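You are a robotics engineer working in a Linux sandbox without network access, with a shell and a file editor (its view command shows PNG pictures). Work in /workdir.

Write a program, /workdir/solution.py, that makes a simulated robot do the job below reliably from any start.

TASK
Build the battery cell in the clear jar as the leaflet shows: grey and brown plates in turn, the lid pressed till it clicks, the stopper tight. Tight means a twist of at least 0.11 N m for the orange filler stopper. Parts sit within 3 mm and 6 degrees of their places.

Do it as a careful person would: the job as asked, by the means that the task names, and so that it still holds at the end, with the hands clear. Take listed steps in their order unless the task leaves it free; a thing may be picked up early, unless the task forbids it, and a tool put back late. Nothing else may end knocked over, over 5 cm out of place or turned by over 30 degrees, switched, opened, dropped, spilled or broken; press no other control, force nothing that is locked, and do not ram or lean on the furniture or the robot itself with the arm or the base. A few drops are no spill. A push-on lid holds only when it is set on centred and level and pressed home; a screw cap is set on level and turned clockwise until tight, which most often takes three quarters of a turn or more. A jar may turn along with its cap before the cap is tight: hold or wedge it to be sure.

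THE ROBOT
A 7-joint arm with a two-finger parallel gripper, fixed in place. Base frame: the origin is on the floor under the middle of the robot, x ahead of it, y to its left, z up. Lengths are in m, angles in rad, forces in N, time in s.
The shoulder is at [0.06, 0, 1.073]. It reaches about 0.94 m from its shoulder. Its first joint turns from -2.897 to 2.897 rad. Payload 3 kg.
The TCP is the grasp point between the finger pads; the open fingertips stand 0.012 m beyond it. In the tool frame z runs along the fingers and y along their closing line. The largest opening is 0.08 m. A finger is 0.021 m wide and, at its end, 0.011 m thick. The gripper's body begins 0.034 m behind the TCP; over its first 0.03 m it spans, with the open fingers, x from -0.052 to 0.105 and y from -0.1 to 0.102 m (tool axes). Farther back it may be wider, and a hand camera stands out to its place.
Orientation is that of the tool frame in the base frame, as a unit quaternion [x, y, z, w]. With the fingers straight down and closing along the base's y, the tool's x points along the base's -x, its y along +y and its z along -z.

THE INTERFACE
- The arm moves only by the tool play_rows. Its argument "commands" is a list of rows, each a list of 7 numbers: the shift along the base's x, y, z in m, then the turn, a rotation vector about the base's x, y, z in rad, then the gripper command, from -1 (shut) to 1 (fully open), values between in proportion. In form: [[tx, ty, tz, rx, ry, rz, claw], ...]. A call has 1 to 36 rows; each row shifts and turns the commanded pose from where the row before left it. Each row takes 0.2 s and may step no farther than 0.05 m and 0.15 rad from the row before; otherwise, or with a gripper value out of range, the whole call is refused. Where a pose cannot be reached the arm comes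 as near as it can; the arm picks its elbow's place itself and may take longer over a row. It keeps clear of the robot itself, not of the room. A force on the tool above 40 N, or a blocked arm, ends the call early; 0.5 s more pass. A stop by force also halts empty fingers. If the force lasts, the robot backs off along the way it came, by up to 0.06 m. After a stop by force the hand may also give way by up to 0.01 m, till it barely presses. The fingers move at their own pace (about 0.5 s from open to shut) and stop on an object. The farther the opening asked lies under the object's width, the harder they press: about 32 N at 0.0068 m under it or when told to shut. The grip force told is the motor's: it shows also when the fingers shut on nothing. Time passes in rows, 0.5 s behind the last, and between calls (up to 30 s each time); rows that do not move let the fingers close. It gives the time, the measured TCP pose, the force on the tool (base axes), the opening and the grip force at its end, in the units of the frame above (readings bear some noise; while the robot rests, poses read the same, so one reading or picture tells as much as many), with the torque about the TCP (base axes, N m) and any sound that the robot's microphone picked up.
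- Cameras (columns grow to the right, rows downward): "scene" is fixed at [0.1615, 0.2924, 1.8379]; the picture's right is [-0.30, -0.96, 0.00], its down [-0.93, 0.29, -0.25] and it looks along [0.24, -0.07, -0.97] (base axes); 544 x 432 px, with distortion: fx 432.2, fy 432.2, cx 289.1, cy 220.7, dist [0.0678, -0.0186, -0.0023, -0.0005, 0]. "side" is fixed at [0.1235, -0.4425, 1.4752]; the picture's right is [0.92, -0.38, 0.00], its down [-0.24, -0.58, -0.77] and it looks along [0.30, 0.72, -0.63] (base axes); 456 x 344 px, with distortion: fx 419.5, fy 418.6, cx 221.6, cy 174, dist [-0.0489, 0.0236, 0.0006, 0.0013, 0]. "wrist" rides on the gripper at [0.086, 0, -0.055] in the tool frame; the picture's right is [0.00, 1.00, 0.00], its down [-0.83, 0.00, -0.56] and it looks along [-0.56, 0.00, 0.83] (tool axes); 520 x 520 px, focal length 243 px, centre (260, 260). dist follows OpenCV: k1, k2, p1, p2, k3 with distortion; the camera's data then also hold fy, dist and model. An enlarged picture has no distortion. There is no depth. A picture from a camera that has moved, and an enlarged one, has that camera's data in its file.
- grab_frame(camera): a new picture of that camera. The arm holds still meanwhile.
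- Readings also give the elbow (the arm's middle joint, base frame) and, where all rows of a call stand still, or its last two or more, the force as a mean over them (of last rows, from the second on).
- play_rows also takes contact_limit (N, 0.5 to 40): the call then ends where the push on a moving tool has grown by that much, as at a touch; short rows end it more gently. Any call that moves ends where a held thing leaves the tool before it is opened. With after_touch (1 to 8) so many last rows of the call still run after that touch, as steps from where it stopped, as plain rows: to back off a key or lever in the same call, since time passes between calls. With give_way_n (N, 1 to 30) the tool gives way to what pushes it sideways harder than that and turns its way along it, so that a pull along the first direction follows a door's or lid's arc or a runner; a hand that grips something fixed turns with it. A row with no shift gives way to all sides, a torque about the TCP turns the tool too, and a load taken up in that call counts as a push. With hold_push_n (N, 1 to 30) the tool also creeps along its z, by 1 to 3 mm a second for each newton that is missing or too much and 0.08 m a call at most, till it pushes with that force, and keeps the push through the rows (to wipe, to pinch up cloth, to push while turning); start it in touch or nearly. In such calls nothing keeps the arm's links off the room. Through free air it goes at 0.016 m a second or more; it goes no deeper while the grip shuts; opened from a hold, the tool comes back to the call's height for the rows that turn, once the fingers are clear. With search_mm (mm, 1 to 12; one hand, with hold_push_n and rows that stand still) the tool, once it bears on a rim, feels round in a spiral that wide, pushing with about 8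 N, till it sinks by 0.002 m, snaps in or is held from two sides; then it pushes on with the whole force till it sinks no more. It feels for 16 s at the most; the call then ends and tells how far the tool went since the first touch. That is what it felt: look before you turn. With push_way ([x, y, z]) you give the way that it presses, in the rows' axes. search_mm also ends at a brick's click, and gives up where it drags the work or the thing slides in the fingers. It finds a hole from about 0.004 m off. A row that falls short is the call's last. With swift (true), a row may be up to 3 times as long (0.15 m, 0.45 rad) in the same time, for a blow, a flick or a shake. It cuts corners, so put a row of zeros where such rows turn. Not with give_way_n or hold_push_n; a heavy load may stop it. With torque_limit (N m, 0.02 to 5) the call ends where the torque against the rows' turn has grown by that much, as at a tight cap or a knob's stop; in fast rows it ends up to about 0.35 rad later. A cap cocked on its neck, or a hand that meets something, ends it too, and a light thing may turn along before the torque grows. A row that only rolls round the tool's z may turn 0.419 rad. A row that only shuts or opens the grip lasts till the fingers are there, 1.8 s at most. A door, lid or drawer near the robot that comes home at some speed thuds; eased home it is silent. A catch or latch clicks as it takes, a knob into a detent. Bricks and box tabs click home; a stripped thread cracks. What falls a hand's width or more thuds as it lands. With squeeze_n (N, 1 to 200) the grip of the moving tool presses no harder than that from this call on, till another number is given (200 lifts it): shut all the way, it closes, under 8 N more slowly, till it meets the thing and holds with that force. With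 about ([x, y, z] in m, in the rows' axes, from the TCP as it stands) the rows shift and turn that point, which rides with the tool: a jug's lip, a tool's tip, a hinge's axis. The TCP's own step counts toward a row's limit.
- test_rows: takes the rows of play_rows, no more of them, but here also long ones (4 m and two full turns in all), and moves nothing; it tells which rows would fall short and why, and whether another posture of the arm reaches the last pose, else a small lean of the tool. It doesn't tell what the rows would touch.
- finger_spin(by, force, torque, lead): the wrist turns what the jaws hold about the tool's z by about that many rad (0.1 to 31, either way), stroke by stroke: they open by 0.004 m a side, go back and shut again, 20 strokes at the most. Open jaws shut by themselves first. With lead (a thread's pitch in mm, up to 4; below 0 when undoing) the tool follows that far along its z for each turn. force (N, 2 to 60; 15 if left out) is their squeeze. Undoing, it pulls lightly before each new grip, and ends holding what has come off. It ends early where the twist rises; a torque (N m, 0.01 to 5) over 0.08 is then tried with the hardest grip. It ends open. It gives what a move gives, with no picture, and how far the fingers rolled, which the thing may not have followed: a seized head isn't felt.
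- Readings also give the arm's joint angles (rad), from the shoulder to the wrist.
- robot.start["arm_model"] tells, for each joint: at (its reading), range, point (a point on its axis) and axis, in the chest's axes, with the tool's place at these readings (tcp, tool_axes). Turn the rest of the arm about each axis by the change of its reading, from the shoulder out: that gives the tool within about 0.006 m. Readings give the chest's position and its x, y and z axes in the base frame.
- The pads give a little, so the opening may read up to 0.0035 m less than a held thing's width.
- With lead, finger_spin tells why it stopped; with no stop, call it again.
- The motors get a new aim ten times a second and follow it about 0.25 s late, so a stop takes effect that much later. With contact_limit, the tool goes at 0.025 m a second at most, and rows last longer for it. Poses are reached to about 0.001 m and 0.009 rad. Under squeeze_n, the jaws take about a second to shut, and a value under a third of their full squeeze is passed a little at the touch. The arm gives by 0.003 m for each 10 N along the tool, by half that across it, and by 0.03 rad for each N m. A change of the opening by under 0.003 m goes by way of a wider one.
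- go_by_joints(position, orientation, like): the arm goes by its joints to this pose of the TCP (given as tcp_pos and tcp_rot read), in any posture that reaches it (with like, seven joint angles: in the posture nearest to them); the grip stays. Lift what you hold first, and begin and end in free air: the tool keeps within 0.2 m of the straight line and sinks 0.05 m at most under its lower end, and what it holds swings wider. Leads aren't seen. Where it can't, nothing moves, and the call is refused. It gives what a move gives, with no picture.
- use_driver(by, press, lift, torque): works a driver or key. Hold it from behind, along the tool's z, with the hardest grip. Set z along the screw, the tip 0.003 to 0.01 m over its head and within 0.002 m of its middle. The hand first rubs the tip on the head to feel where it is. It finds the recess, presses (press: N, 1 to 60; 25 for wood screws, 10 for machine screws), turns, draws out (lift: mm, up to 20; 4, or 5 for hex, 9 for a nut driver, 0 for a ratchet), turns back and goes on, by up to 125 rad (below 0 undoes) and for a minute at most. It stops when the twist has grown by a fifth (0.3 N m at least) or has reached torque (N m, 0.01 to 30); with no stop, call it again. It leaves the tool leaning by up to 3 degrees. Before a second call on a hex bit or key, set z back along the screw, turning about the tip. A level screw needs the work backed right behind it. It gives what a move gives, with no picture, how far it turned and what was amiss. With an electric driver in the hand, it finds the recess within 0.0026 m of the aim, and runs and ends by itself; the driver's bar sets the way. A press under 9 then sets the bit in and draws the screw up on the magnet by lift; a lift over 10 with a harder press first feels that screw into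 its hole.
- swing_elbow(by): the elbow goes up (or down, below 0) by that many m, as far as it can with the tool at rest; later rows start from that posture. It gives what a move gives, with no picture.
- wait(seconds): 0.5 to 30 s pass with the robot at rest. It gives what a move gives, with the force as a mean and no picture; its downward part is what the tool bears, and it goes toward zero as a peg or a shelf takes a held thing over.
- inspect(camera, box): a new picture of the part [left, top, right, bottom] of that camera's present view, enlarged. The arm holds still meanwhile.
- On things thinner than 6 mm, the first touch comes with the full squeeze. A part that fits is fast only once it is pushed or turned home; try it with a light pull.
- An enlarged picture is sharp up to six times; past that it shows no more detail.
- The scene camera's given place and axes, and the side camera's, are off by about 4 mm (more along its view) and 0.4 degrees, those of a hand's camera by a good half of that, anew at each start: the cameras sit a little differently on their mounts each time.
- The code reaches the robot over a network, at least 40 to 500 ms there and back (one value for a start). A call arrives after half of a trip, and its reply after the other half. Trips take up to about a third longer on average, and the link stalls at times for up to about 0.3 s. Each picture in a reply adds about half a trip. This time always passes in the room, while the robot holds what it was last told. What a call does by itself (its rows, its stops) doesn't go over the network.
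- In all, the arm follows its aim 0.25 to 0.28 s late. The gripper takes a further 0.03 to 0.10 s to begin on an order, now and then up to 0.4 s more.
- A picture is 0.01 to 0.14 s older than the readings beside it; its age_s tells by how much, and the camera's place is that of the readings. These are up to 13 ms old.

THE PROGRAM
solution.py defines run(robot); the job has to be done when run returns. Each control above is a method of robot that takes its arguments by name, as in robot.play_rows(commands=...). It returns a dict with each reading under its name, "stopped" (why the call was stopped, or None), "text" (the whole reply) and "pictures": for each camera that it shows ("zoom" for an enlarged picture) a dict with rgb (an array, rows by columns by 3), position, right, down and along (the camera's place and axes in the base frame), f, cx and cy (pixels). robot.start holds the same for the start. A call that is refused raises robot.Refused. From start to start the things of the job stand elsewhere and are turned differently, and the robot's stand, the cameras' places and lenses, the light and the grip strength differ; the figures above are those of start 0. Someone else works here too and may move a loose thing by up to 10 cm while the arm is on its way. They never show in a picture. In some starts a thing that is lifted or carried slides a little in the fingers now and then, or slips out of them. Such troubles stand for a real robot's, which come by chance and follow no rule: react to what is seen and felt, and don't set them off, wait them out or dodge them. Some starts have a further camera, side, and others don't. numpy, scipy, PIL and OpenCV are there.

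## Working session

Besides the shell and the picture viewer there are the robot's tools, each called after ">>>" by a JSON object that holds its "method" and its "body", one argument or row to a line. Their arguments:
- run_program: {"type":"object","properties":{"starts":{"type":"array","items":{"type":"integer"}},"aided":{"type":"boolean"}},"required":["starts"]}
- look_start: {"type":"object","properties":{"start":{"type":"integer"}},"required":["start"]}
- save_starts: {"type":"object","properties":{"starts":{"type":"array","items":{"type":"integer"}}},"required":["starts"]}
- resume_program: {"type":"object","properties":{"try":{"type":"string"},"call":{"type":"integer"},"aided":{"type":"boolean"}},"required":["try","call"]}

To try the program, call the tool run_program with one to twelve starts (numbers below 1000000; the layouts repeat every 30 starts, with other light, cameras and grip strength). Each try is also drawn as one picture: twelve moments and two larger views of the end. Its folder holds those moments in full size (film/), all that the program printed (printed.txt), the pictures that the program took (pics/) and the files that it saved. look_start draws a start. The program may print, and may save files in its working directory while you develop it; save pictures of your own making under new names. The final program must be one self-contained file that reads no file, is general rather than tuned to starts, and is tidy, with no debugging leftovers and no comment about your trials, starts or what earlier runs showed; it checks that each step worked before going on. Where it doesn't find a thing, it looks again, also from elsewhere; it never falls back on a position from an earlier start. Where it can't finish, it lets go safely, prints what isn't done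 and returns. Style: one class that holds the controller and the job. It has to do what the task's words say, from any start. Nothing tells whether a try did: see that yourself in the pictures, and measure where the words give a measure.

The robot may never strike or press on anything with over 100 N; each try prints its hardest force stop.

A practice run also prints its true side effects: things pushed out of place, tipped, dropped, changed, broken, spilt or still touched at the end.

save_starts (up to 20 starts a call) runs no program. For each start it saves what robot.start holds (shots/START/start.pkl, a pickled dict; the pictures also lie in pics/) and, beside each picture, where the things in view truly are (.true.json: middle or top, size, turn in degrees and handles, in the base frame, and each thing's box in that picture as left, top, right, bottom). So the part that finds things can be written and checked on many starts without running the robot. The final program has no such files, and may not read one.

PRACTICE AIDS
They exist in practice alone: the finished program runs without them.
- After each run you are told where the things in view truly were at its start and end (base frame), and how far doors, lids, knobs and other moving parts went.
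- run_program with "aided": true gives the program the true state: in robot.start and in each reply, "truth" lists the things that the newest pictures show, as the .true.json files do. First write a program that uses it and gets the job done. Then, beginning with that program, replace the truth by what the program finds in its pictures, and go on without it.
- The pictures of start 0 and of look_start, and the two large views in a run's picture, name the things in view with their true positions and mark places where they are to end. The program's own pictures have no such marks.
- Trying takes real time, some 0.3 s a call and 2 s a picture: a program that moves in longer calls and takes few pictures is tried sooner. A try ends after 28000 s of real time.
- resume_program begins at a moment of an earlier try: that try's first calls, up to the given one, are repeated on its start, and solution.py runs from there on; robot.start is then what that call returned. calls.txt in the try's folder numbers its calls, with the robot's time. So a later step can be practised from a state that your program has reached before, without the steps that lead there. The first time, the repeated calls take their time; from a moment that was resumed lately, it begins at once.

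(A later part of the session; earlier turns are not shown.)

>>> {"method": "run_program", "body": {
  "starts": [187,193,194,189,199,158,160,161,164,165]
}}

```text
start 187: the program ran to its end; ended at 1110 s after 523 calls; force stops 0; side effects: none; picture: runs/042_start187/film.png
truly, at the start (base frame, m): grey negative plate middle [0.039, 0.645, 0.794], turned -23.0 degrees; grey negative plate middle [0.055, 0.682, 0.794], turned -23.0 degrees; grey negative plate middle [0.07, 0.718, 0.794], turned -23.0 degrees; grey negative plate middle [0.086, 0.755, 0.794], turned -23.0 degrees; grey negative plate middle [0.102, 0.792, 0.794], turned -23.0 degrees; long post strap middle [-0.095, 0.785, 0.758], turned 147.0 degrees; brown positive plate middle [0.286, 0.373, 0.794], turned -43.0 degrees; brown positive plate middle [0.313, 0.402, 0.794], turned -43.0 degrees; brown positive plate middle [0.341, 0.431, 0.794], turned -43.0 degrees; brown positive plate middle [0.368, 0.46, 0.794], turned -43.0 degrees; short post strap middle [0.568, 0.573, 0.758], turned 98.0 degrees; black cell lid middle [0.268, 0.813, 0.767], turned 16.0 degrees; orange filler stopper middle [0.464, 0.638, 0.754], turned -10.0 degrees; brown plate board middle [0.327, 0.417, 0.753], turned -43.0 degrees; clear cell jar middle [0.219, 0.643, 0.792], turned -45.0 degrees
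truly, at the end (base frame, m): grey negative plate middle [0.241, 0.667, 0.808], turned -45.0 degrees; grey negative plate middle [0.23, 0.655, 0.808], turned -45.0 degrees; grey negative plate middle [0.218, 0.644, 0.808], turned -45.0 degrees; grey negative plate middle [0.207, 0.632, 0.808], turned -45.0 degrees; grey negative plate middle [0.196, 0.621, 0.808], turned -45.0 degrees; long post strap middle [0.201, 0.662, 0.867], turned 135.0 degrees; brown positive plate middle [0.236, 0.661, 0.808], turned -45.0 degrees; brown positive plate middle [0.225, 0.649, 0.808], turned -45.0 degrees; brown positive plate middle [0.213, 0.638, 0.808], turned -45.0 degrees; brown positive plate middle [0.201, 0.626, 0.808], turned -45.0 degrees; short post strap middle [0.464, 0.569, 0.756], turned -83.0 degrees; black cell lid middle [0.268, 0.813, 0.767], turned 16.0 degrees; orange filler stopper middle [0.407, 0.789, 0.755], turned 12.0 degrees; brown plate board middle [0.327, 0.417, 0.753], turned -43.0 degrees; clear cell jar middle [0.219, 0.643, 0.792], turned -45.0 degrees

start 193: the program ran to its end; ended at 733 s after 357 calls; force stops 0; side effects: cl strap plus was dropped, not set down; cl strap minus was dropped, not set down; cl lid was dropped, not set down; picture: runs/042_start193/film.png
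truly, at the start (base frame, m): grey negative plate middle [0.397, 0.517, 0.794], turned -87.0 degrees; grey negative plate middle [0.437, 0.519, 0.794], turned -87.0 degrees; grey negative plate middle [0.477, 0.521, 0.794], turned -87.0 degrees; grey negative plate middle [0.517, 0.523, 0.794], turned -87.0 degrees; grey negative plate middle [0.557, 0.525, 0.794], turned -87.0 degrees; long post strap middle [0.518, 0.63, 0.758], turned -66.0 degrees; brown positive plate middle [0.432, 0.026, 0.794], turned -93.0 degrees; brown positive plate middle [0.472, 0.023, 0.794], turned -93.0 degrees; brown positive plate middle [0.512, 0.021, 0.794], turned -93.0 degrees; brown positive plate middle [0.552, 0.019, 0.794], turned -93.0 degrees; short post strap middle [0.407, 0.181, 0.758], turned -149.0 degrees; black cell lid middle [0.666, 0.506, 0.767], turned 180.0 degrees; orange filler stopper middle [0.699, 0.079, 0.754], turned -94.0 degrees; clear cell jar middle [0.51, 0.3, 0.792], turned -90.0 degrees
truly, at the end (base frame, m): grey negative plate middle [0.541, 0.299, 0.808], turned -90.0 degrees; grey negative plate middle [0.526, 0.299, 0.808], turned -90.0 degrees; grey negative plate middle [0.51, 0.299, 0.808], turned -90.0 degrees; grey negative plate middle [0.494, 0.299, 0.808], turned -90.0 degrees; grey negative plate middle [0.478, 0.299, 0.808], turned -90.0 degrees; long post strap middle [0.509, 0.324, 0.867], turned 90.0 degrees; brown positive plate middle [0.534, 0.299, 0.808], turned -90.0 degrees; brown positive plate middle [0.517, 0.299, 0.808], turned -90.0 degrees; brown positive plate middle [0.502, 0.299, 0.808], turned -90.0 degrees; brown positive plate middle [0.486, 0.299, 0.808], turned -90.0 degrees; short post strap middle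 [0.509, 0.274, 0.867], turned 90.0 degrees; black cell lid middle [0.509, 0.3, 0.854], turned -90.0 degrees; orange filler stopper middle [0.509, 0.3, 0.887], turned -46.0 degrees; clear cell jar middle [0.51, 0.3, 0.792], turned -90.0 degrees

start 194: the program ran to its end; ended at 1019 s after 439 calls; force stops 0; side effects: cl strap minus was dropped, not set down; cl lid was dropped, not set down; cl strap plus was dropped, not set down; picture: runs/042_start194/film.png
truly, at the start (base frame, m): grey negative plate middle [0.076, 0.69, 0.794], turned -55.0 degrees; grey negative plate middle [0.109, 0.713, 0.794], turned -55.0 degrees; grey negative plate middle [0.142, 0.736, 0.794], turned -55.0 degrees; grey negative plate middle [0.175, 0.758, 0.794], turned -55.0 degrees; grey negative plate middle [0.208, 0.781, 0.794], turned -55.0 degrees; long post strap middle [-0.017, 0.826, 0.758], turned -35.0 degrees; brown positive plate middle [0.434, 0.27, 0.794], turned -58.0 degrees; brown positive plate middle [0.468, 0.291, 0.794], turned -58.0 degrees; brown positive plate middle [0.502, 0.312, 0.794], turned -58.0 degrees; brown positive plate middle [0.536, 0.333, 0.794], turned -58.0 degrees; short post strap middle [0.518, 0.468, 0.758], turned -99.0 degrees; black cell lid middle [0.293, 0.683, 0.767], turned 37.0 degrees; orange filler stopper middle [0.142, 0.479, 0.754], turned -51.0 degrees; clear cell jar middle [0.29, 0.502, 0.792], turned -45.0 degrees
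truly, at the end (base frame, m): grey negative plate middle [0.312, 0.524, 0.808], turned -45.0 degrees; grey negative plate middle [0.301, 0.513, 0.808], turned -45.0 degrees; grey negative plate middle [0.29, 0.501, 0.808], turned -45.0 degrees; grey negative plate middle [0.279, 0.49, 0.808], turned -45.0 degrees; grey negative plate middle [0.267, 0.479, 0.808], turned -45.0 degrees; long post strap middle [0.272, 0.518, 0.867], turned 135.0 degrees; brown positive plate middle [0.307, 0.518, 0.808], turned -45.0 degrees; brown positive plate middle [0.295, 0.507, 0.808], turned -45.0 degrees; brown positive plate middle [0.284, 0.496, 0.808], turned -45.0 degrees; brown positive plate middle [0.273, 0.485, 0.808], turned -45.0 degrees; short post strap middle [0.307, 0.484, 0.867], turned -45.0 degrees; black cell lid middle [0.29, 0.501, 0.854], turned -45.0 degrees; orange filler stopper middle [0.29, 0.501, 0.887], turned 31.0 degrees; clear cell jar middle [0.29, 0.501, 0.792], turned -45.0 degrees

start 189: the program ran to its end; ended at 796 s after 387 calls; force stops 0; side effects: none; picture: runs/042_start189/film.png
truly, at the start (base frame, m): grey negative plate middle [0.148, 0.707, 0.794], turned -35.0 degrees; grey negative plate middle [0.171, 0.74, 0.794], turned -35.0 degrees; grey negative plate middle [0.194, 0.773, 0.794], turned -35.0 degrees; grey negative plate middle [0.217, 0.806, 0.794], turned -35.0 degrees; grey negative plate middle [0.24, 0.838, 0.794], turned -35.0 degrees; long post strap middle [0.36, 0.636, 0.758], turned -152.0 degrees; brown positive plate middle [0.414, 0.269, 0.794], turned -14.0 degrees; brown positive plate middle [0.424, 0.308, 0.794], turned -14.0 degrees; brown positive plate middle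 [0.433, 0.347, 0.794], turned -14.0 degrees; brown positive plate middle [0.443, 0.386, 0.794], turned -14.0 degrees; short post strap middle [0.594, 0.477, 0.758], turned 118.0 degrees; black cell lid middle [0.442, 0.697, 0.767], turned 125.0 degrees; orange filler stopper middle [0.181, 0.571, 0.754], turned -4.0 degrees; brown plate board middle [0.428, 0.327, 0.753], turned -14.0 degrees; clear cell jar middle [0.325, 0.537, 0.792], turned -45.0 degrees; vent rest middle [0.484, 0.583, 0.748], turned -45.0 degrees
truly, at the end (base frame, m): grey negative plate middle [0.348, 0.559, 0.808], turned -45.0 degrees; grey negative plate middle [0.337, 0.548, 0.808], turned -45.0 degrees; grey negative plate middle [0.326, 0.536, 0.808], turned -45.0 degrees; grey negative plate middle [0.315, 0.525, 0.808], turned -45.0 degrees; grey negative plate middle [0.303, 0.514, 0.808], turned -45.0 degrees; long post strap middle [0.308, 0.555, 0.867], turned -45.0 degrees; brown positive plate middle [0.343, 0.554, 0.808], turned -45.0 degrees; brown positive plate middle [0.332, 0.542, 0.808], turned -45.0 degrees; brown positive plate middle [0.32, 0.531, 0.808], turned -45.0 degrees; brown positive plate middle [0.309, 0.52, 0.808], turned -45.0 degrees; short post strap middle [0.344, 0.52, 0.867], turned 135.0 degrees; black cell lid middle [0.326, 0.537, 0.854], turned -45.0 degrees; orange filler stopper middle [0.326, 0.537, 0.887], turned -14.0 degrees; clear cell jar middle [0.325, 0.537, 0.792], turned -45.0 degrees; brown plate board middle [0.429, 0.327, 0.753], turned -14.0 degrees

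start 199: the program ran to its end; ended at 806 s after 357 calls; force stops 0; side effects: none; picture: runs/042_start199/film.png
truly, at the start (base frame, m): grey negative plate middle [0.064, 0.667, 0.794], turned -65.0 degrees; grey negative plate middle [0.101, 0.684, 0.794], turned -65.0 degrees; grey negative plate middle [0.137, 0.701, 0.794], turned -65.0 degrees; grey negative plate middle [0.173, 0.717, 0.794], turned -65.0 degrees; grey negative plate middle [0.209, 0.734, 0.794], turned -65.0 degrees; long post strap middle [-0.032, 0.614, 0.758], turned -52.0 degrees; brown positive plate middle [0.36, 0.263, 0.794], turned -38.0 degrees; brown positive plate middle [0.385, 0.295, 0.794], turned -38.0 degrees; brown positive plate middle [0.409, 0.326, 0.794], turned -38.0 degrees; brown positive plate middle [0.434, 0.357, 0.794], turned -38.0 degrees; short post strap middle [0.546, 0.515, 0.758], turned 6.0 degrees; black cell lid middle [0.358, 0.675, 0.767], turned -41.0 degrees; orange filler stopper middle [0.378, 0.583, 0.754], turned -48.0 degrees; clear cell jar middle [0.29, 0.502, 0.792], turned -45.0 degrees; brown plate board middle [0.397, 0.31, 0.753], turned -38.0 degrees; vent rest middle [0.449, 0.548, 0.748], turned -45.0 degrees
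truly, at the end (base frame, m): grey negative plate middle [0.312, 0.525, 0.808], turned -45.0 degrees; grey negative plate middle [0.301, 0.514, 0.808], turned -45.0 degrees; grey negative plate middle [0.289, 0.503, 0.808], turned -45.0 degrees; grey negative plate middle [0.278, 0.492, 0.808], turned -45.0 degrees; grey negative plate middle [0.267, 0.48, 0.808], turned -45.0 degrees; long post strap middle [0.271, 0.52, 0.867], turned -46.0 degrees; brown positive plate middle [0.306, 0.519, 0.808], turned -45.0 degrees; brown positive plate middle [0.295, 0.508, 0.808], turned -45.0 degrees; brown positive plate middle [0.284, 0.497, 0.808], turned -45.0 degrees; brown positive plate middle [0.273, 0.486, 0.808], turned -45.0 degrees; short post strap middle [0.307, 0.485, 0.867], turned 135.0 degrees; black cell lid middle [0.29, 0.502, 0.854], turned -46.0 degrees; orange filler stopper middle [0.29, 0.502, 0.887], turned -119.0 degrees; clear cell jar middle [0.29, 0.502, 0.792], turned -45.0 degrees; brown plate board middle [0.397, 0.311, 0.753], turned -38.0 degrees

start 158: the program ran to its end; ended at 856 s after 413 calls; force stops 0; side effects: cl strap plus was dropped, not set down; cl strap minus was dropped, not set down; cl lid was dropped, not set down; picture: runs/042_start158/film.png
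truly, at the start (base frame, m): grey negative plate middle [0.026, 0.557, 0.794], turned -50.0 degrees; grey negative plate middle [0.057, 0.583, 0.794], turned -50.0 degrees; grey negative plate middle [0.088, 0.609, 0.794], turned -50.0 degrees; grey negative plate middle [0.118, 0.634, 0.794], turned -50.0 degrees; grey negative plate middle [0.149, 0.66, 0.794], turned -50.0 degrees; long post strap middle [0.117, 0.451, 0.758], turned -44.0 degrees; brown positive plate middle [0.385, 0.222, 0.794], turned -20.0 degrees; brown positive plate middle [0.399, 0.259, 0.794], turned -20.0 degrees; brown positive plate middle [0.413, 0.297, 0.794], turned -20.0 degrees; brown positive plate middle [0.427, 0.334, 0.794], turned -20.0 degrees; short post strap middle [0.58, 0.222, 0.758], turned 172.0 degrees; black cell lid middle [0.321, 0.629, 0.767], turned -40.0 degrees; orange filler stopper middle [0.589, 0.36, 0.754], turned -45.0 degrees; clear cell jar middle [0.29, 0.431, 0.792], turned -45.0 degrees; vent rest middle [0.449, 0.477, 0.748], turned -45.0 degrees; brown plate board middle [0.406, 0.278, 0.753], turned -20.0 degrees
truly, at the end (base frame, m): grey negative plate middle [0.314, 0.453, 0.808], turned -45.0 degrees; grey negative plate middle [0.302, 0.442, 0.808], turned -45.0 degrees; grey negative plate middle [0.291, 0.431, 0.808], turned -45.0 degrees; grey negative plate middle [0.279, 0.42, 0.808], turned -45.0 degrees; grey negative plate middle [0.267, 0.408, 0.808], turned -45.0 degrees; long post strap middle [0.273, 0.448, 0.867], turned -46.0 degrees; brown positive plate middle [0.308, 0.448, 0.808], turned -45.0 degrees; brown positive plate middle [0.297, 0.436, 0.808], turned -45.0 degrees; brown positive plate middle [0.285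, 0.425, 0.808], turned -45.0 degrees; brown positive plate middle [0.274, 0.414, 0.808], turned -45.0 degrees; short post strap middle [0.309, 0.413, 0.867], turned -45.0 degrees; black cell lid middle [0.29, 0.431, 0.853], turned -45.0 degrees; orange filler stopper middle [0.29, 0.431, 0.887], turned 34.0 degrees; clear cell jar middle [0.29, 0.431, 0.792], turned -45.0 degrees; brown plate board middle [0.406, 0.278, 0.753], turned -20.0 degrees; vent rest middle [0.449, 0.477, 0.748], turned -45.0 degrees

start 160: the program ran to its end; ended at 886 s after 393 calls; force stops 0; side effects: none; picture: runs/042_start160/film.png
truly, at the start (base frame, m): grey negative plate middle [0.1, 0.545, 0.794], turned -31.0 degrees; grey negative plate middle [0.12, 0.579, 0.794], turned -31.0 degrees; grey negative plate middle [0.141, 0.613, 0.794], turned -31.0 degrees; grey negative plate middle [0.162, 0.648, 0.794], turned -31.0 degrees; grey negative plate middle [0.182, 0.682, 0.794], turned -31.0 degrees; long post strap middle [-0.044, 0.736, 0.758], turned -80.0 degrees; brown positive plate middle [0.369, 0.179, 0.794], turned -32.0 degrees; brown positive plate middle [0.39, 0.213, 0.794], turned -32.0 degrees; brown positive plate middle [0.411, 0.247, 0.794], turned -32.0 degrees; brown positive plate middle [0.432, 0.281, 0.794], turned -32.0 degrees; short post strap middle [0.211, 0.327, 0.758], turned -178.0 degrees; black cell lid middle [0.466, 0.409, 0.767], turned 54.0 degrees; orange filler stopper middle [0.291, 0.592, 0.754], turned -80.0 degrees; brown plate board middle [0.4, 0.23, 0.753], turned -32.0 degrees; clear cell jar middle [0.255, 0.467, 0.792], turned -45.0 degrees; vent rest middle [0.414, 0.513, 0.748], turned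 -45.0 degrees
truly, at the end (base frame, m): grey negative plate middle [0.277, 0.489, 0.808], turned -45.0 degrees; grey negative plate middle [0.266, 0.478, 0.808], turned -45.0 degrees; grey negative plate middle [0.255, 0.467, 0.808], turned -45.0 degrees; grey negative plate middle [0.243, 0.455, 0.808], turned -45.0 degrees; grey negative plate middle [0.232, 0.444, 0.808], turned -46.0 degrees; long post strap middle [0.237, 0.484, 0.867], turned -46.0 degrees; brown positive plate middle [0.272, 0.484, 0.808], turned -45.0 degrees; brown positive plate middle [0.261, 0.472, 0.808], turned -45.0 degrees; brown positive plate middle [0.249, 0.46, 0.808], turned -45.0 degrees; brown positive plate middle [0.238, 0.45, 0.808], turned -45.0 degrees; short post strap middle [0.271, 0.448, 0.867], turned 135.0 degrees; black cell lid middle [0.255, 0.466, 0.854], turned -46.0 degrees; orange filler stopper middle [0.255, 0.466, 0.887], turned 20.0 degrees; clear cell jar middle [0.255, 0.467, 0.792], turned -45.0 degrees

start 161: the program ran to its end; ended at 737 s after 392 calls; force stops 0; side effects: none; picture: runs/042_start161/film.png
truly, at the start (base frame, m): grey negative plate middle [0.452, -0.489, 0.794], turned -175.0 degrees; grey negative plate middle [0.455, -0.529, 0.794], turned -175.0 degrees; grey negative plate middle [0.459, -0.569, 0.794], turned -175.0 degrees; grey negative plate middle [0.462, -0.609, 0.794], turned -175.0 degrees; grey negative plate middle [0.465, -0.648, 0.794], turned -175.0 degrees; long post strap middle [0.217, -0.344, 0.758], turned -129.0 degrees; brown positive plate middle [0.043, -0.357, 0.794], turned 168.0 degrees; brown positive plate middle [0.035, -0.396, 0.794], turned 168.0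 degrees; brown positive plate middle [0.027, -0.435, 0.794], turned 168.0 degrees; brown positive plate middle [0.019, -0.475, 0.794], turned 168.0 degrees; short post strap middle [-0.187, -0.478, 0.758], turned -112.0 degrees; black cell lid middle [0.325, -0.57, 0.767], turned 1.0 degrees; orange filler stopper middle [0.2, -0.601, 0.754], turned 92.0 degrees; clear cell jar middle [0.2, -0.46, 0.792], turned 180.0 degrees; brown plate board middle [0.031, -0.416, 0.753], turned 168.0 degrees; vent rest middle [0.12, -0.605, 0.748], turned 180.0 degrees
truly, at the end (base frame, m): grey negative plate middle [0.199, -0.492, 0.808], turned 180.0 degrees; grey negative plate middle [0.199, -0.476, 0.808], turned 180.0 degrees; grey negative plate middle [0.2, -0.46, 0.808], turned 180.0 degrees; grey negative plate middle [0.2, -0.444, 0.808], turned -180.0 degrees; grey negative plate middle [0.199, -0.428, 0.808], turned -180.0 degrees; long post strap middle [0.225, -0.46, 0.867], turned 0.0 degrees; brown positive plate middle [0.2, -0.483, 0.808], turned -180.0 degrees; brown positive plate middle [0.199, -0.468, 0.808], turned 180.0 degrees; brown positive plate middle [0.199, -0.451, 0.808], turned 180.0 degrees; brown positive plate middle [0.199, -0.435, 0.808], turned 180.0 degrees; short post strap middle [0.175, -0.46, 0.867], turned 180.0 degrees; black cell lid middle [0.2, -0.46, 0.854], turned -179.0 degrees; orange filler stopper middle [0.199, -0.46, 0.887], turned 13.0 degrees; clear cell jar middle [0.2, -0.46, 0.792], turned -180.0 degrees; brown plate board middle [0.031, -0.416, 0.753], turned 168.0 degrees; vent rest middle [0.12, -0.605, 0.748], turned 180.0 degrees

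start 164: the program ran to its end; ended at 910 s after 438 calls; force stops 0; side effects: cl strap plus was dropped, not set down; cl strap minus was dropped, not set down; cl lid was dropped, not set down; picture: runs/042_start164/film.png
truly, at the start (base frame, m): grey negative plate middle [0.076, 0.69, 0.794], turned -55.0 degrees; grey negative plate middle [0.109, 0.713, 0.794], turned -55.0 degrees; grey negative plate middle [0.142, 0.736, 0.794], turned -55.0 degrees; grey negative plate middle [0.175, 0.758, 0.794], turned -55.0 degrees; grey negative plate middle [0.208, 0.781, 0.794], turned -55.0 degrees; long post strap middle [-0.017, 0.826, 0.758], turned -35.0 degrees; brown positive plate middle [0.434, 0.27, 0.794], turned -58.0 degrees; brown positive plate middle [0.468, 0.291, 0.794], turned -58.0 degrees; brown positive plate middle [0.502, 0.312, 0.794], turned -58.0 degrees; brown positive plate middle [0.536, 0.333, 0.794], turned -58.0 degrees; short post strap middle [0.518, 0.468, 0.758], turned -99.0 degrees; black cell lid middle [0.293, 0.683, 0.767], turned 37.0 degrees; orange filler stopper middle [0.142, 0.479, 0.754], turned -51.0 degrees; brown plate board middle [0.485, 0.302, 0.753], turned -58.0 degrees; clear cell jar middle [0.29, 0.502, 0.792], turned -45.0 degrees; vent rest middle [0.449, 0.548, 0.748], turned -45.0 degrees
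truly, at the end (base frame, m): grey negative plate middle [0.313, 0.524, 0.808], turned -45.0 degrees; grey negative plate middle [0.302, 0.512, 0.808], turned -45.0 degrees; grey negative plate middle [0.29, 0.501, 0.808], turned -45.0 degrees; grey negative plate middle [0.279, 0.49, 0.808], turned -45.0 degrees; grey negative plate middle [0.268, 0.478, 0.808], turned -45.0 degrees; long post strap middle [0.273, 0.52, 0.867], turned -45.0 degrees; brown positive plate middle [0.307, 0.518, 0.808], turned -45.0 degrees; brown positive plate middle [0.296, 0.507, 0.808], turned -45.0 degrees; brown positive plate middle [0.284, 0.496, 0.808], turned -45.0 degrees; brown positive plate middle [0.273, 0.485, 0.808], turned -45.0 degrees; short post strap middle [0.307, 0.484, 0.867], turned -46.0 degrees; black cell lid middle [0.29, 0.501, 0.853], turned -44.0 degrees; orange filler stopper middle [0.29, 0.501, 0.887], turned -78.0 degrees; clear cell jar middle [0.29, 0.501, 0.792], turned -45.0 degrees

start 165: the program ran to its end; ended at 912 s after 448 calls; force stops 0; side effects: cl lid was dropped, not set down; cl strap minus was dropped, not set down; cl strap plus was dropped, not set down; picture: runs/042_start165/film.png
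truly, at the start (base frame, m): grey negative plate middle [0.142, 0.73, 0.794], turned -53.0 degrees; grey negative plate middle [0.174, 0.754, 0.794], turned -53.0 degrees; grey negative plate middle [0.206, 0.777, 0.794], turned -53.0 degrees; grey negative plate middle [0.238, 0.801, 0.794], turned -53.0 degrees; grey negative plate middle [0.27, 0.825, 0.794], turned -53.0 degrees; long post strap middle [0.103, 0.6, 0.758], turned 49.0 degrees; brown positive plate middle [0.378, 0.33, 0.794], turned -21.0 degrees; brown positive plate middle [0.392, 0.368, 0.794], turned -21.0 degrees; brown positive plate middle [0.406, 0.405, 0.794], turned -21.0 degrees; brown positive plate middle [0.421, 0.442, 0.794], turned -21.0 degrees; short post strap middle [0.588, 0.389, 0.758], turned -97.0 degrees; black cell lid middle [0.384, 0.734, 0.767], turned 139.0 degrees; orange filler stopper middle [0.228, 0.513, 0.754], turned 42.0 degrees; clear cell jar middle [0.29, 0.573, 0.792], turned -45.0 degrees
truly, at the end (base frame, m): grey negative plate middle [0.312, 0.595, 0.808], turned -45.0 degrees; grey negative plate middle [0.301, 0.584, 0.808], turned -45.0 degrees; grey negative plate middle [0.29, 0.573, 0.808], turned -46.0 degrees; grey negative plate middle [0.278, 0.562, 0.808], turned -46.0 degrees; grey negative plate middle [0.267, 0.551, 0.808], turned -46.0 degrees; long post strap middle [0.272, 0.591, 0.867], turned 135.0 degrees; brown positive plate middle [0.307, 0.59, 0.808], turned -45.0 degrees; brown positive plate middle [0.295, 0.579, 0.808], turned -45.0 degrees; brown positive plate middle [0.284, 0.568, 0.808], turned -46.0 degrees; brown positive plate middle [0.272, 0.556, 0.808], turned -46.0 degrees; short post strap middle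 [0.308, 0.555, 0.867], turned -46.0 degrees; black cell lid middle [0.29, 0.573, 0.854], turned -46.0 degrees; orange filler stopper middle [0.29, 0.573, 0.887], turned 128.0 degrees; clear cell jar middle [0.29, 0.573, 0.792], turned -45.0 degrees; brown plate board middle [0.399, 0.386, 0.753], turned -21.0 degrees
```

```bash
cd /workdir; ./sm 042 | cut -c1-220 | head -80; wc -l src/*.py
```

```text
== 042_start158
the long strap is not where it was.;[70|388] INJECT long strap 6 9 [237.9 430.8 911.3];the long strap slipped out of the fingers.;[84|479] INJECT short strap 4 14 [557.6 249.8 908.6];[84|481] HEARD thud;the short strap s
== 042_start160
[67|415] INJECT long strap 8 15 [114.1 657.1 918.5];the long strap slipped out of the fingers.;[81|498] INJECT short strap 3 12 [212.1 327.9 905.5];[81|500] HEARD thud;the short strap slipped out of the fingers.;[98|604]
== 042_start161
[64|332] INJECT long strap 21 25 [ 224.1 -447.4  907.2];the long strap slipped out of the fingers.;[79|407] INJECT short strap 7 22 [-100.3 -497.8  905.6];[79|410] HEARD thud;the short strap slipped out of the fingers.;[
== 042_start164
[62|330] INJECT long strap 4 17 [ 17.  815.2 912.9];[62|332] HEARD thud;the long strap slipped out of the fingers.;[76|404] INJECT short strap 6 13 [445.  483.5 908.6];the short strap slipped out of the fingers.;[93|497]
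== 042_start165
the grey plate 2 slipped out of the fingers.;[78|425] INJECT long strap 14 20 [223.5 598.3 907.4];the long strap slipped out of the fingers.;[93|508] INJECT short strap 8 14 [446.2 496.8 906.8];the short strap slipped ou
== 042_start187
the grey plate 2 slipped out of the fingers.;[70|366] INJECT long strap 3 14 [-95.9 785.8 907.8];[70|368] HEARD thud;the long strap slipped out of the fingers.;[85|443] INJECT short strap 6 14 [469.1 615.8 910.2];the sho
== 042_start189
[62|336] INJECT long strap 2 16 [357.6 635.4 879.9];[62|338] HEARD thud;the long strap slipped out of the fingers.;[77|420] INJECT short strap 3 12 [594.9 476.6 907.7];[77|422] HEARD thud;the short strap slipped out of t
== 042_start193
[62|344] INJECT long strap 11 13 [521.8 348.9 908.9];the long strap slipped out of the fingers.;[76|423] INJECT short strap 10 14 [487.7 250.1 910.3];the short strap slipped out of the fingers.;[93|519] INJECT lid 11 21 
== 042_start194
[62|367] INJECT long strap 13 17 [241.8 594.8 915.6];[62|369] HEARD thud;the long strap slipped out of the fingers.;3 the long strap can't be taken as it lies.;[103|647] INJECT short strap 5 13 [468.8 480.2 906.9];[103|6
== 042_start199
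[65|389] INJECT long strap 4 13 [  3.5 613.5 907.5];[65|391] HEARD thud;the long strap slipped out of the fingers.;[79|472] INJECT short strap 9 13 [367.5 505.1 911.4];the short strap slipped out of the fingers.;[96|578]
  192 src/a_geo.py
  172 src/b_models.py
  228 src/c_init.py
  245 src/d_see.py
  330 src/e_find.py
  491 src/f_job.py
 1658 total
```

```bash
cd /workdir; grep -v "  cand\|find " runs/042_start187/log.txt | cut -c1-200 | tail -120
```

```text
[57|299] confirm grey plate 2 0.86 0.97 [-0.6 -0.3 -0.1 -0.2  0.6  0.2]
[57|299] seated grey plate 2 [-1.2 -0.  -0.1 -0.6  0.6  0.1]
[57|299] plan brown plate 4 1.8 (0.014, array([ 0.,  0., -1.]), 'jar')
[58|303] confirm brown plate 4 0.95 0.96 [ 0.4  0.5 -0.5  0.   0.1  0. ]
[59|306] confirm brown plate 4 0.92 0.98 [-0.1  0.2  0.  -0.2  0.2  0.1]
[59|310] grip brown plate 4 0.0136 [ 0.3  0.2 -0.6  0.2 -0.1  0.2]
[60|312] held brown plate 4 [0.92, 0.87] 0.99 [0.5 0.4 0.2 0.1 0.3 0. ]
[60|312] plan brown plate 4 1.92 (0.0136, array([-0.,  0., -1.]), 'jar')
[61|316] held brown plate 4 [0.89, 0.85] 0.99 [ 0.1 -0.  -0.1  0.   0.1  0.1]
[61|324] lower brown plate 4 6 -0.6 [-0.4  0.7 -0.5] 
[62|326] confirm brown plate 4 0.83 0.94 [ 2.4  2.4 -0.7  1.9 -1.7  0.1]
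[62|326] seated brown plate 4 [ 0.4  0.7 -0.7  1.8 -1.7  0.1]
[62|326] plan grey plate 1 3.47 (0.014, array([ 0. , -0.3, -1. ]), 'jar')
[63|330] confirm grey plate 1 0.82 0.98 [-0.   0.5 -0.6 -0.3  0.1 -0.2]
[64|333] confirm grey plate 1 0.78 0.97 [ 0.3  0.3  0.4  0.1 -0.1 -0.1]
[64|337] grip grey plate 1 0.0135 [-0.7 -0.6  0.2 -0.1  0.1 -0.3]
[65|338] held grey plate 1 [0.79, 0.74] 0.97 [ 0.5 -0.3 -0.4  0.4  0.3  0. ]
[65|338] plan grey plate 1 2.95 (0.0135, array([ 0. , -0.3, -1. ]), 'jar')
[66|342] held grey plate 1 [0.78, 0.73] 0.96 [-0.  -0.1  0.1  0.   0.1 -0.1]
[66|350] lower grey plate 1 6 -0.6 [ 0.7 -1.  -0.5] 
[67|352] confirm grey plate 1 0.84 0.96 [ 0.4  1.  -0.1  0.5 -0.2  0.2]
[67|352] seated grey plate 1 [-0.7  0.5 -0.1  0.4 -0.4  0. ]
[67|352] plan long strap 1.37 (0.0126, array([-0.2,  0.1, -1. ]), 'jar')
[68|357] confirm long strap 0.63 0.92 [-0.7  3.4 -0.1 -0.8 -0.2  0.4]
[69|360] confirm long strap 0.6 0.92 [ 0.2 -0.3  0.2  0.   0.1 -0.1]
[69|363] grip long strap 0.0129 [-0.3 -0.3  0.2 -0.2 -0.  -0.3]
[70|365] held long strap [0.74, 0.7] 0.83 [ 0.4  0.3  0.2  0.1 -0.5 -0.4]
[70|365] plan long strap 0.81 (0.0129, array([-0.2,  0.1, -1. ]), 'jar')
[70|366] INJECT long strap 3 14 [-95.9 785.8 907.8]
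[70|368] HEARD thud
Trying again, as the long strap slipped out of the fingers.
[76|397] plan long strap 1.62 (0.0126, array([-0.1,  0.2, -1. ]), 'jar')
[77|406] confirm long strap 0.67 0.89 [-0.5 -1.1  0.8 -0.8  0.4  0.1]
[78|410] confirm long strap 0.64 0.89 [ 0.   0.2 -0.   0.1 -0.1 -0.1]
[78|414] grip long strap 0.0124 [-0.4  1.1 -0.  -0.1 -0.  -0. ]
[79|416] held long strap [0.65, 0.6] 0.85 [-0.4 -0.   0.5  0.5  0.1 -0.1]
[79|416] plan long strap 0.92 (0.0124, array([-0.1,  0.2, -1. ]), 'jar')
[80|419] held long strap [0.67, 0.61] 0.9 [-0.1  0.   0.1  0.   0.1  0.2]
[80|424] lower long strap 6 2.7 [ 0.2  0.6 -0.1] thud
[81|424] held long strap [0.67, 0.64] 0.93 [ 0.4 -0.   2.6  0.1 -0.2  0. ]
[82|426] confirm long strap 0.76 0.97 [-0.6 -0.4  0.1 -1.1  0.1 -0.1]
[82|426] seated long strap [-0.6  0.4  0.6 -0.8  0.1 -0.4]
[82|426] plan short strap 0.57 (0.0126, array([ 0.,  0., -1.]), 'jar')
[83|431] confirm short strap 0.71 0.8 [ 1.4  3.1 -0.  -0.4  0.2 -0.6]
[84|434] confirm short strap 0.7 0.78 [-0.2  0.2  0.7 -0.4  0.2  0.3]
[84|439] grip short strap 0.0127 [ 0.3 -0.3  0.6  0.2 -0.1  0.2]
[85|440] held short strap [0.64, 0.57] 0.63 [ 0.2  0.2  0.4  0.3 -0.4 -0.2]
[85|440] plan short strap 0.42 (0.0127, array([ 0., -0., -1.]), 'jar')
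[85|443] INJECT short strap 6 14 [469.1 615.8 910.2]
Trying again, as the short strap slipped out of the fingers.
[94|488] seated long strap [-0.2  0.9 -0.5 -0.4  0.2  0.1]
[94|488] plan short strap inf None
[95|502] confirm short strap 0.72 0.92 [-0.3  0.1  1.4 -0.4 -1.1  0.2]
[96|506] confirm short strap 0.71 0.9 [-0.4  0.  -0.3 -0.8 -1.9 -0. ]
[96|510] grip short strap 0.0228 [-0.9 -0.7 -0.2  0.   0.   0.1]
Trying again, as the short strap is not between the fingers.
[102|540] plan short strap inf None
[103|552] confirm short strap 0.71 0.91 [-0.1 -0.3  1.5 -0.6 -1.3  0.1]
[104|554] confirm short strap 0.71 0.89 [-0.5  0.2 -0.1  0.1 -1.9 -0.5]
[104|558] grip short strap 0.023 [ 0.3 -0.2 -0.1 -0.3  0.   0.2]
Trying again, as the short strap is not between the fingers.
[110|588] plan short strap inf None
[111|600] confirm short strap 0.69 0.92 [-0.5 -0.1  1.5 -0.5 -1.2 -0. ]
[112|603] confirm short strap 0.8 0.86 [ 0.   0.2  0.2 -0.2 -0.3 -0.2]
[112|607] grip short strap 0.0229 [-0.5 -0.1  0.3  0.1 -0.1  0. ]
Trying again, as the short strap is not between the fingers.
[118|638] plan short strap inf None
[119|650] confirm short strap 0.71 0.91 [-0.3  0.2  1.4 -0.4 -1.1  0.2]
[120|654] confirm short strap 0.74 0.89 [-0.7 -0.2 -0.2  0.1 -2.8 -0.3]
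[120|658] grip short strap 0.0228 [ 0.4 -0.5 -0.   0.2  0.1 -0.2]
Trying again, as the short strap is not between the fingers.
[126|688] plan short strap inf None
[127|700] confirm short strap 0.81 0.89 [-2.  -0.3  3.   0.4  2.1  0.9]
Trying again, as the hand met something (stopped in row 11: the force on the tool changed by as much as was asked; the commanded pose now lies on the row's line, as far along as the tool got).
[127|703] plan short strap inf None
[128|713] confirm short strap 0.63 0.87 [ 1.  -0.4 -0.8 -0.9 -2.6  0.2]
[129|716] confirm short strap 0.48 0.7 [-0.1  0.1 -0.7 -0.1  1.  -0.1]
[129|721] grip short strap 0.023 [ 0.3  0.8  0.3 -0.1 -0.1  0. ]
Trying again, as the short strap is not between the fingers.
[135|757] plan short strap inf None
[136|769] confirm short strap 0.69 0.91 [-0.5  0.   1.3 -0.4 -1.3  0.3]
[137|772] confirm short strap 0.79 0.85 [-0.1  0.1  0.3 -0.2 -0.3 -0.3]
[137|776] grip short strap 0.023 [-0.5  0.2 -0.1 -0.  -0.3  0.2]
Trying again, as the short strap is not between the fingers.
[143|806] plan short strap inf None
[144|817] confirm short strap 0.46 0.68 [-0.6 -0.1 -0.3 -0.5 -1.  -0.4]
Trying again, as the hand met something (stopped in row 10: the force on the tool changed by as much as was asked; the commanded pose now lies on the row's line, as far along as the tool got).
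[144|820] plan short strap inf None
[145|830] confirm short strap 0.69 0.91 [-1.  -0.5  1.  -0.3 -0.6 -0.4]
[146|833] confirm short strap 0.74 0.89 [ 0.7  0.4  0.6 -0.7  3.7 -0.3]
[146|836] grip short strap 0.0227 [ 0.1 -0.6 -0.1 -0.2  0.1 -0.1]
Trying again, as the short strap is not between the fingers.
[152|868] plan short strap inf None
[153|881] confirm short strap 0.7 0.92 [-0.5  0.2  1.3 -0.7 -1.4 -0.1]
[154|884] confirm short strap 0.79 0.86 [ 0.5  0.1  0.2 -0.5 -0.  -0.6]
[154|888] grip short strap 0.0229 [-0.4 -0.9 -0.2  0.4 -0.1 -0.1]
Trying again, as the short strap is not between the fingers.
[160|919] plan short strap inf None
[161|930] confirm short strap 0.66 0.93 [-0.1 -0.3  0.7 -0.6 -0.6 -0.4]
[162|934] confirm short strap 0.48 0.69 [ 0.1  0.1 -0.2  0.4 -0.1 -0.3]
[162|937] grip short strap 0.0227 [ 0.5 -1.1  0.6  0.1 -0.2  0.2]
Trying again, as the short strap is not between the fingers.
[168|974] plan short strap inf None
[169|986] confirm short strap 0.67 0.9 [-0.4 -0.   1.2 -0.4 -0.6 -0.1]
[170|989] confirm short strap 0.71 0.9 [ 0.3  0.1  0.2 -0.5  1.9 -0.4]
[170|992] grip short strap 0.0228 [-0.8 -0.2 -0.4  0.1  0.1 -0.2]
Trying again, as the short strap is not between the fingers.
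[176|1023] plan short strap inf None
[177|1035] confirm short strap 0.7 0.91 [-0.3  0.2  0.9 -0.3 -1.4 -0.2]
[178|1038] confirm short strap 0.69 0.89 [ 0.4  0.1  0.4 -0.4  3.5 -0.4]
[178|1043] grip short strap 0.0227 [ 1.  -0.   0.2  0.1  0.2 -0. ]
Trying again, as the short strap is not between the fingers.
[184|1074] plan short strap inf None
[185|1086] confirm short strap 0.82 0.9 [-1.8 -0.3  3.3  0.5  2.1  1. ]
Trying again, as the hand met something (stopped in row 11: the force on the tool changed by as much as was asked; the commanded pose now lies on the row's line, as far along as the tool got).
[185|1089] plan short strap inf None
[186|1099] confirm short strap 0.63 0.87 [ 0.7 -0.1 -1.  -0.9 -2.5 -0.2]
Trying again, as the hand met something (stopped in row 10: the force on the tool changed by as much as was asked; the commanded pose now lies on the row's line, as far along as the tool got).
Giving up, as the hand met something (stopped in row 10: the force on the tool changed by as much as was asked; the commanded pose now lies on the row's line, as far along as the tool got). Not done: 
real 1457 cpu 237 MB 292
```

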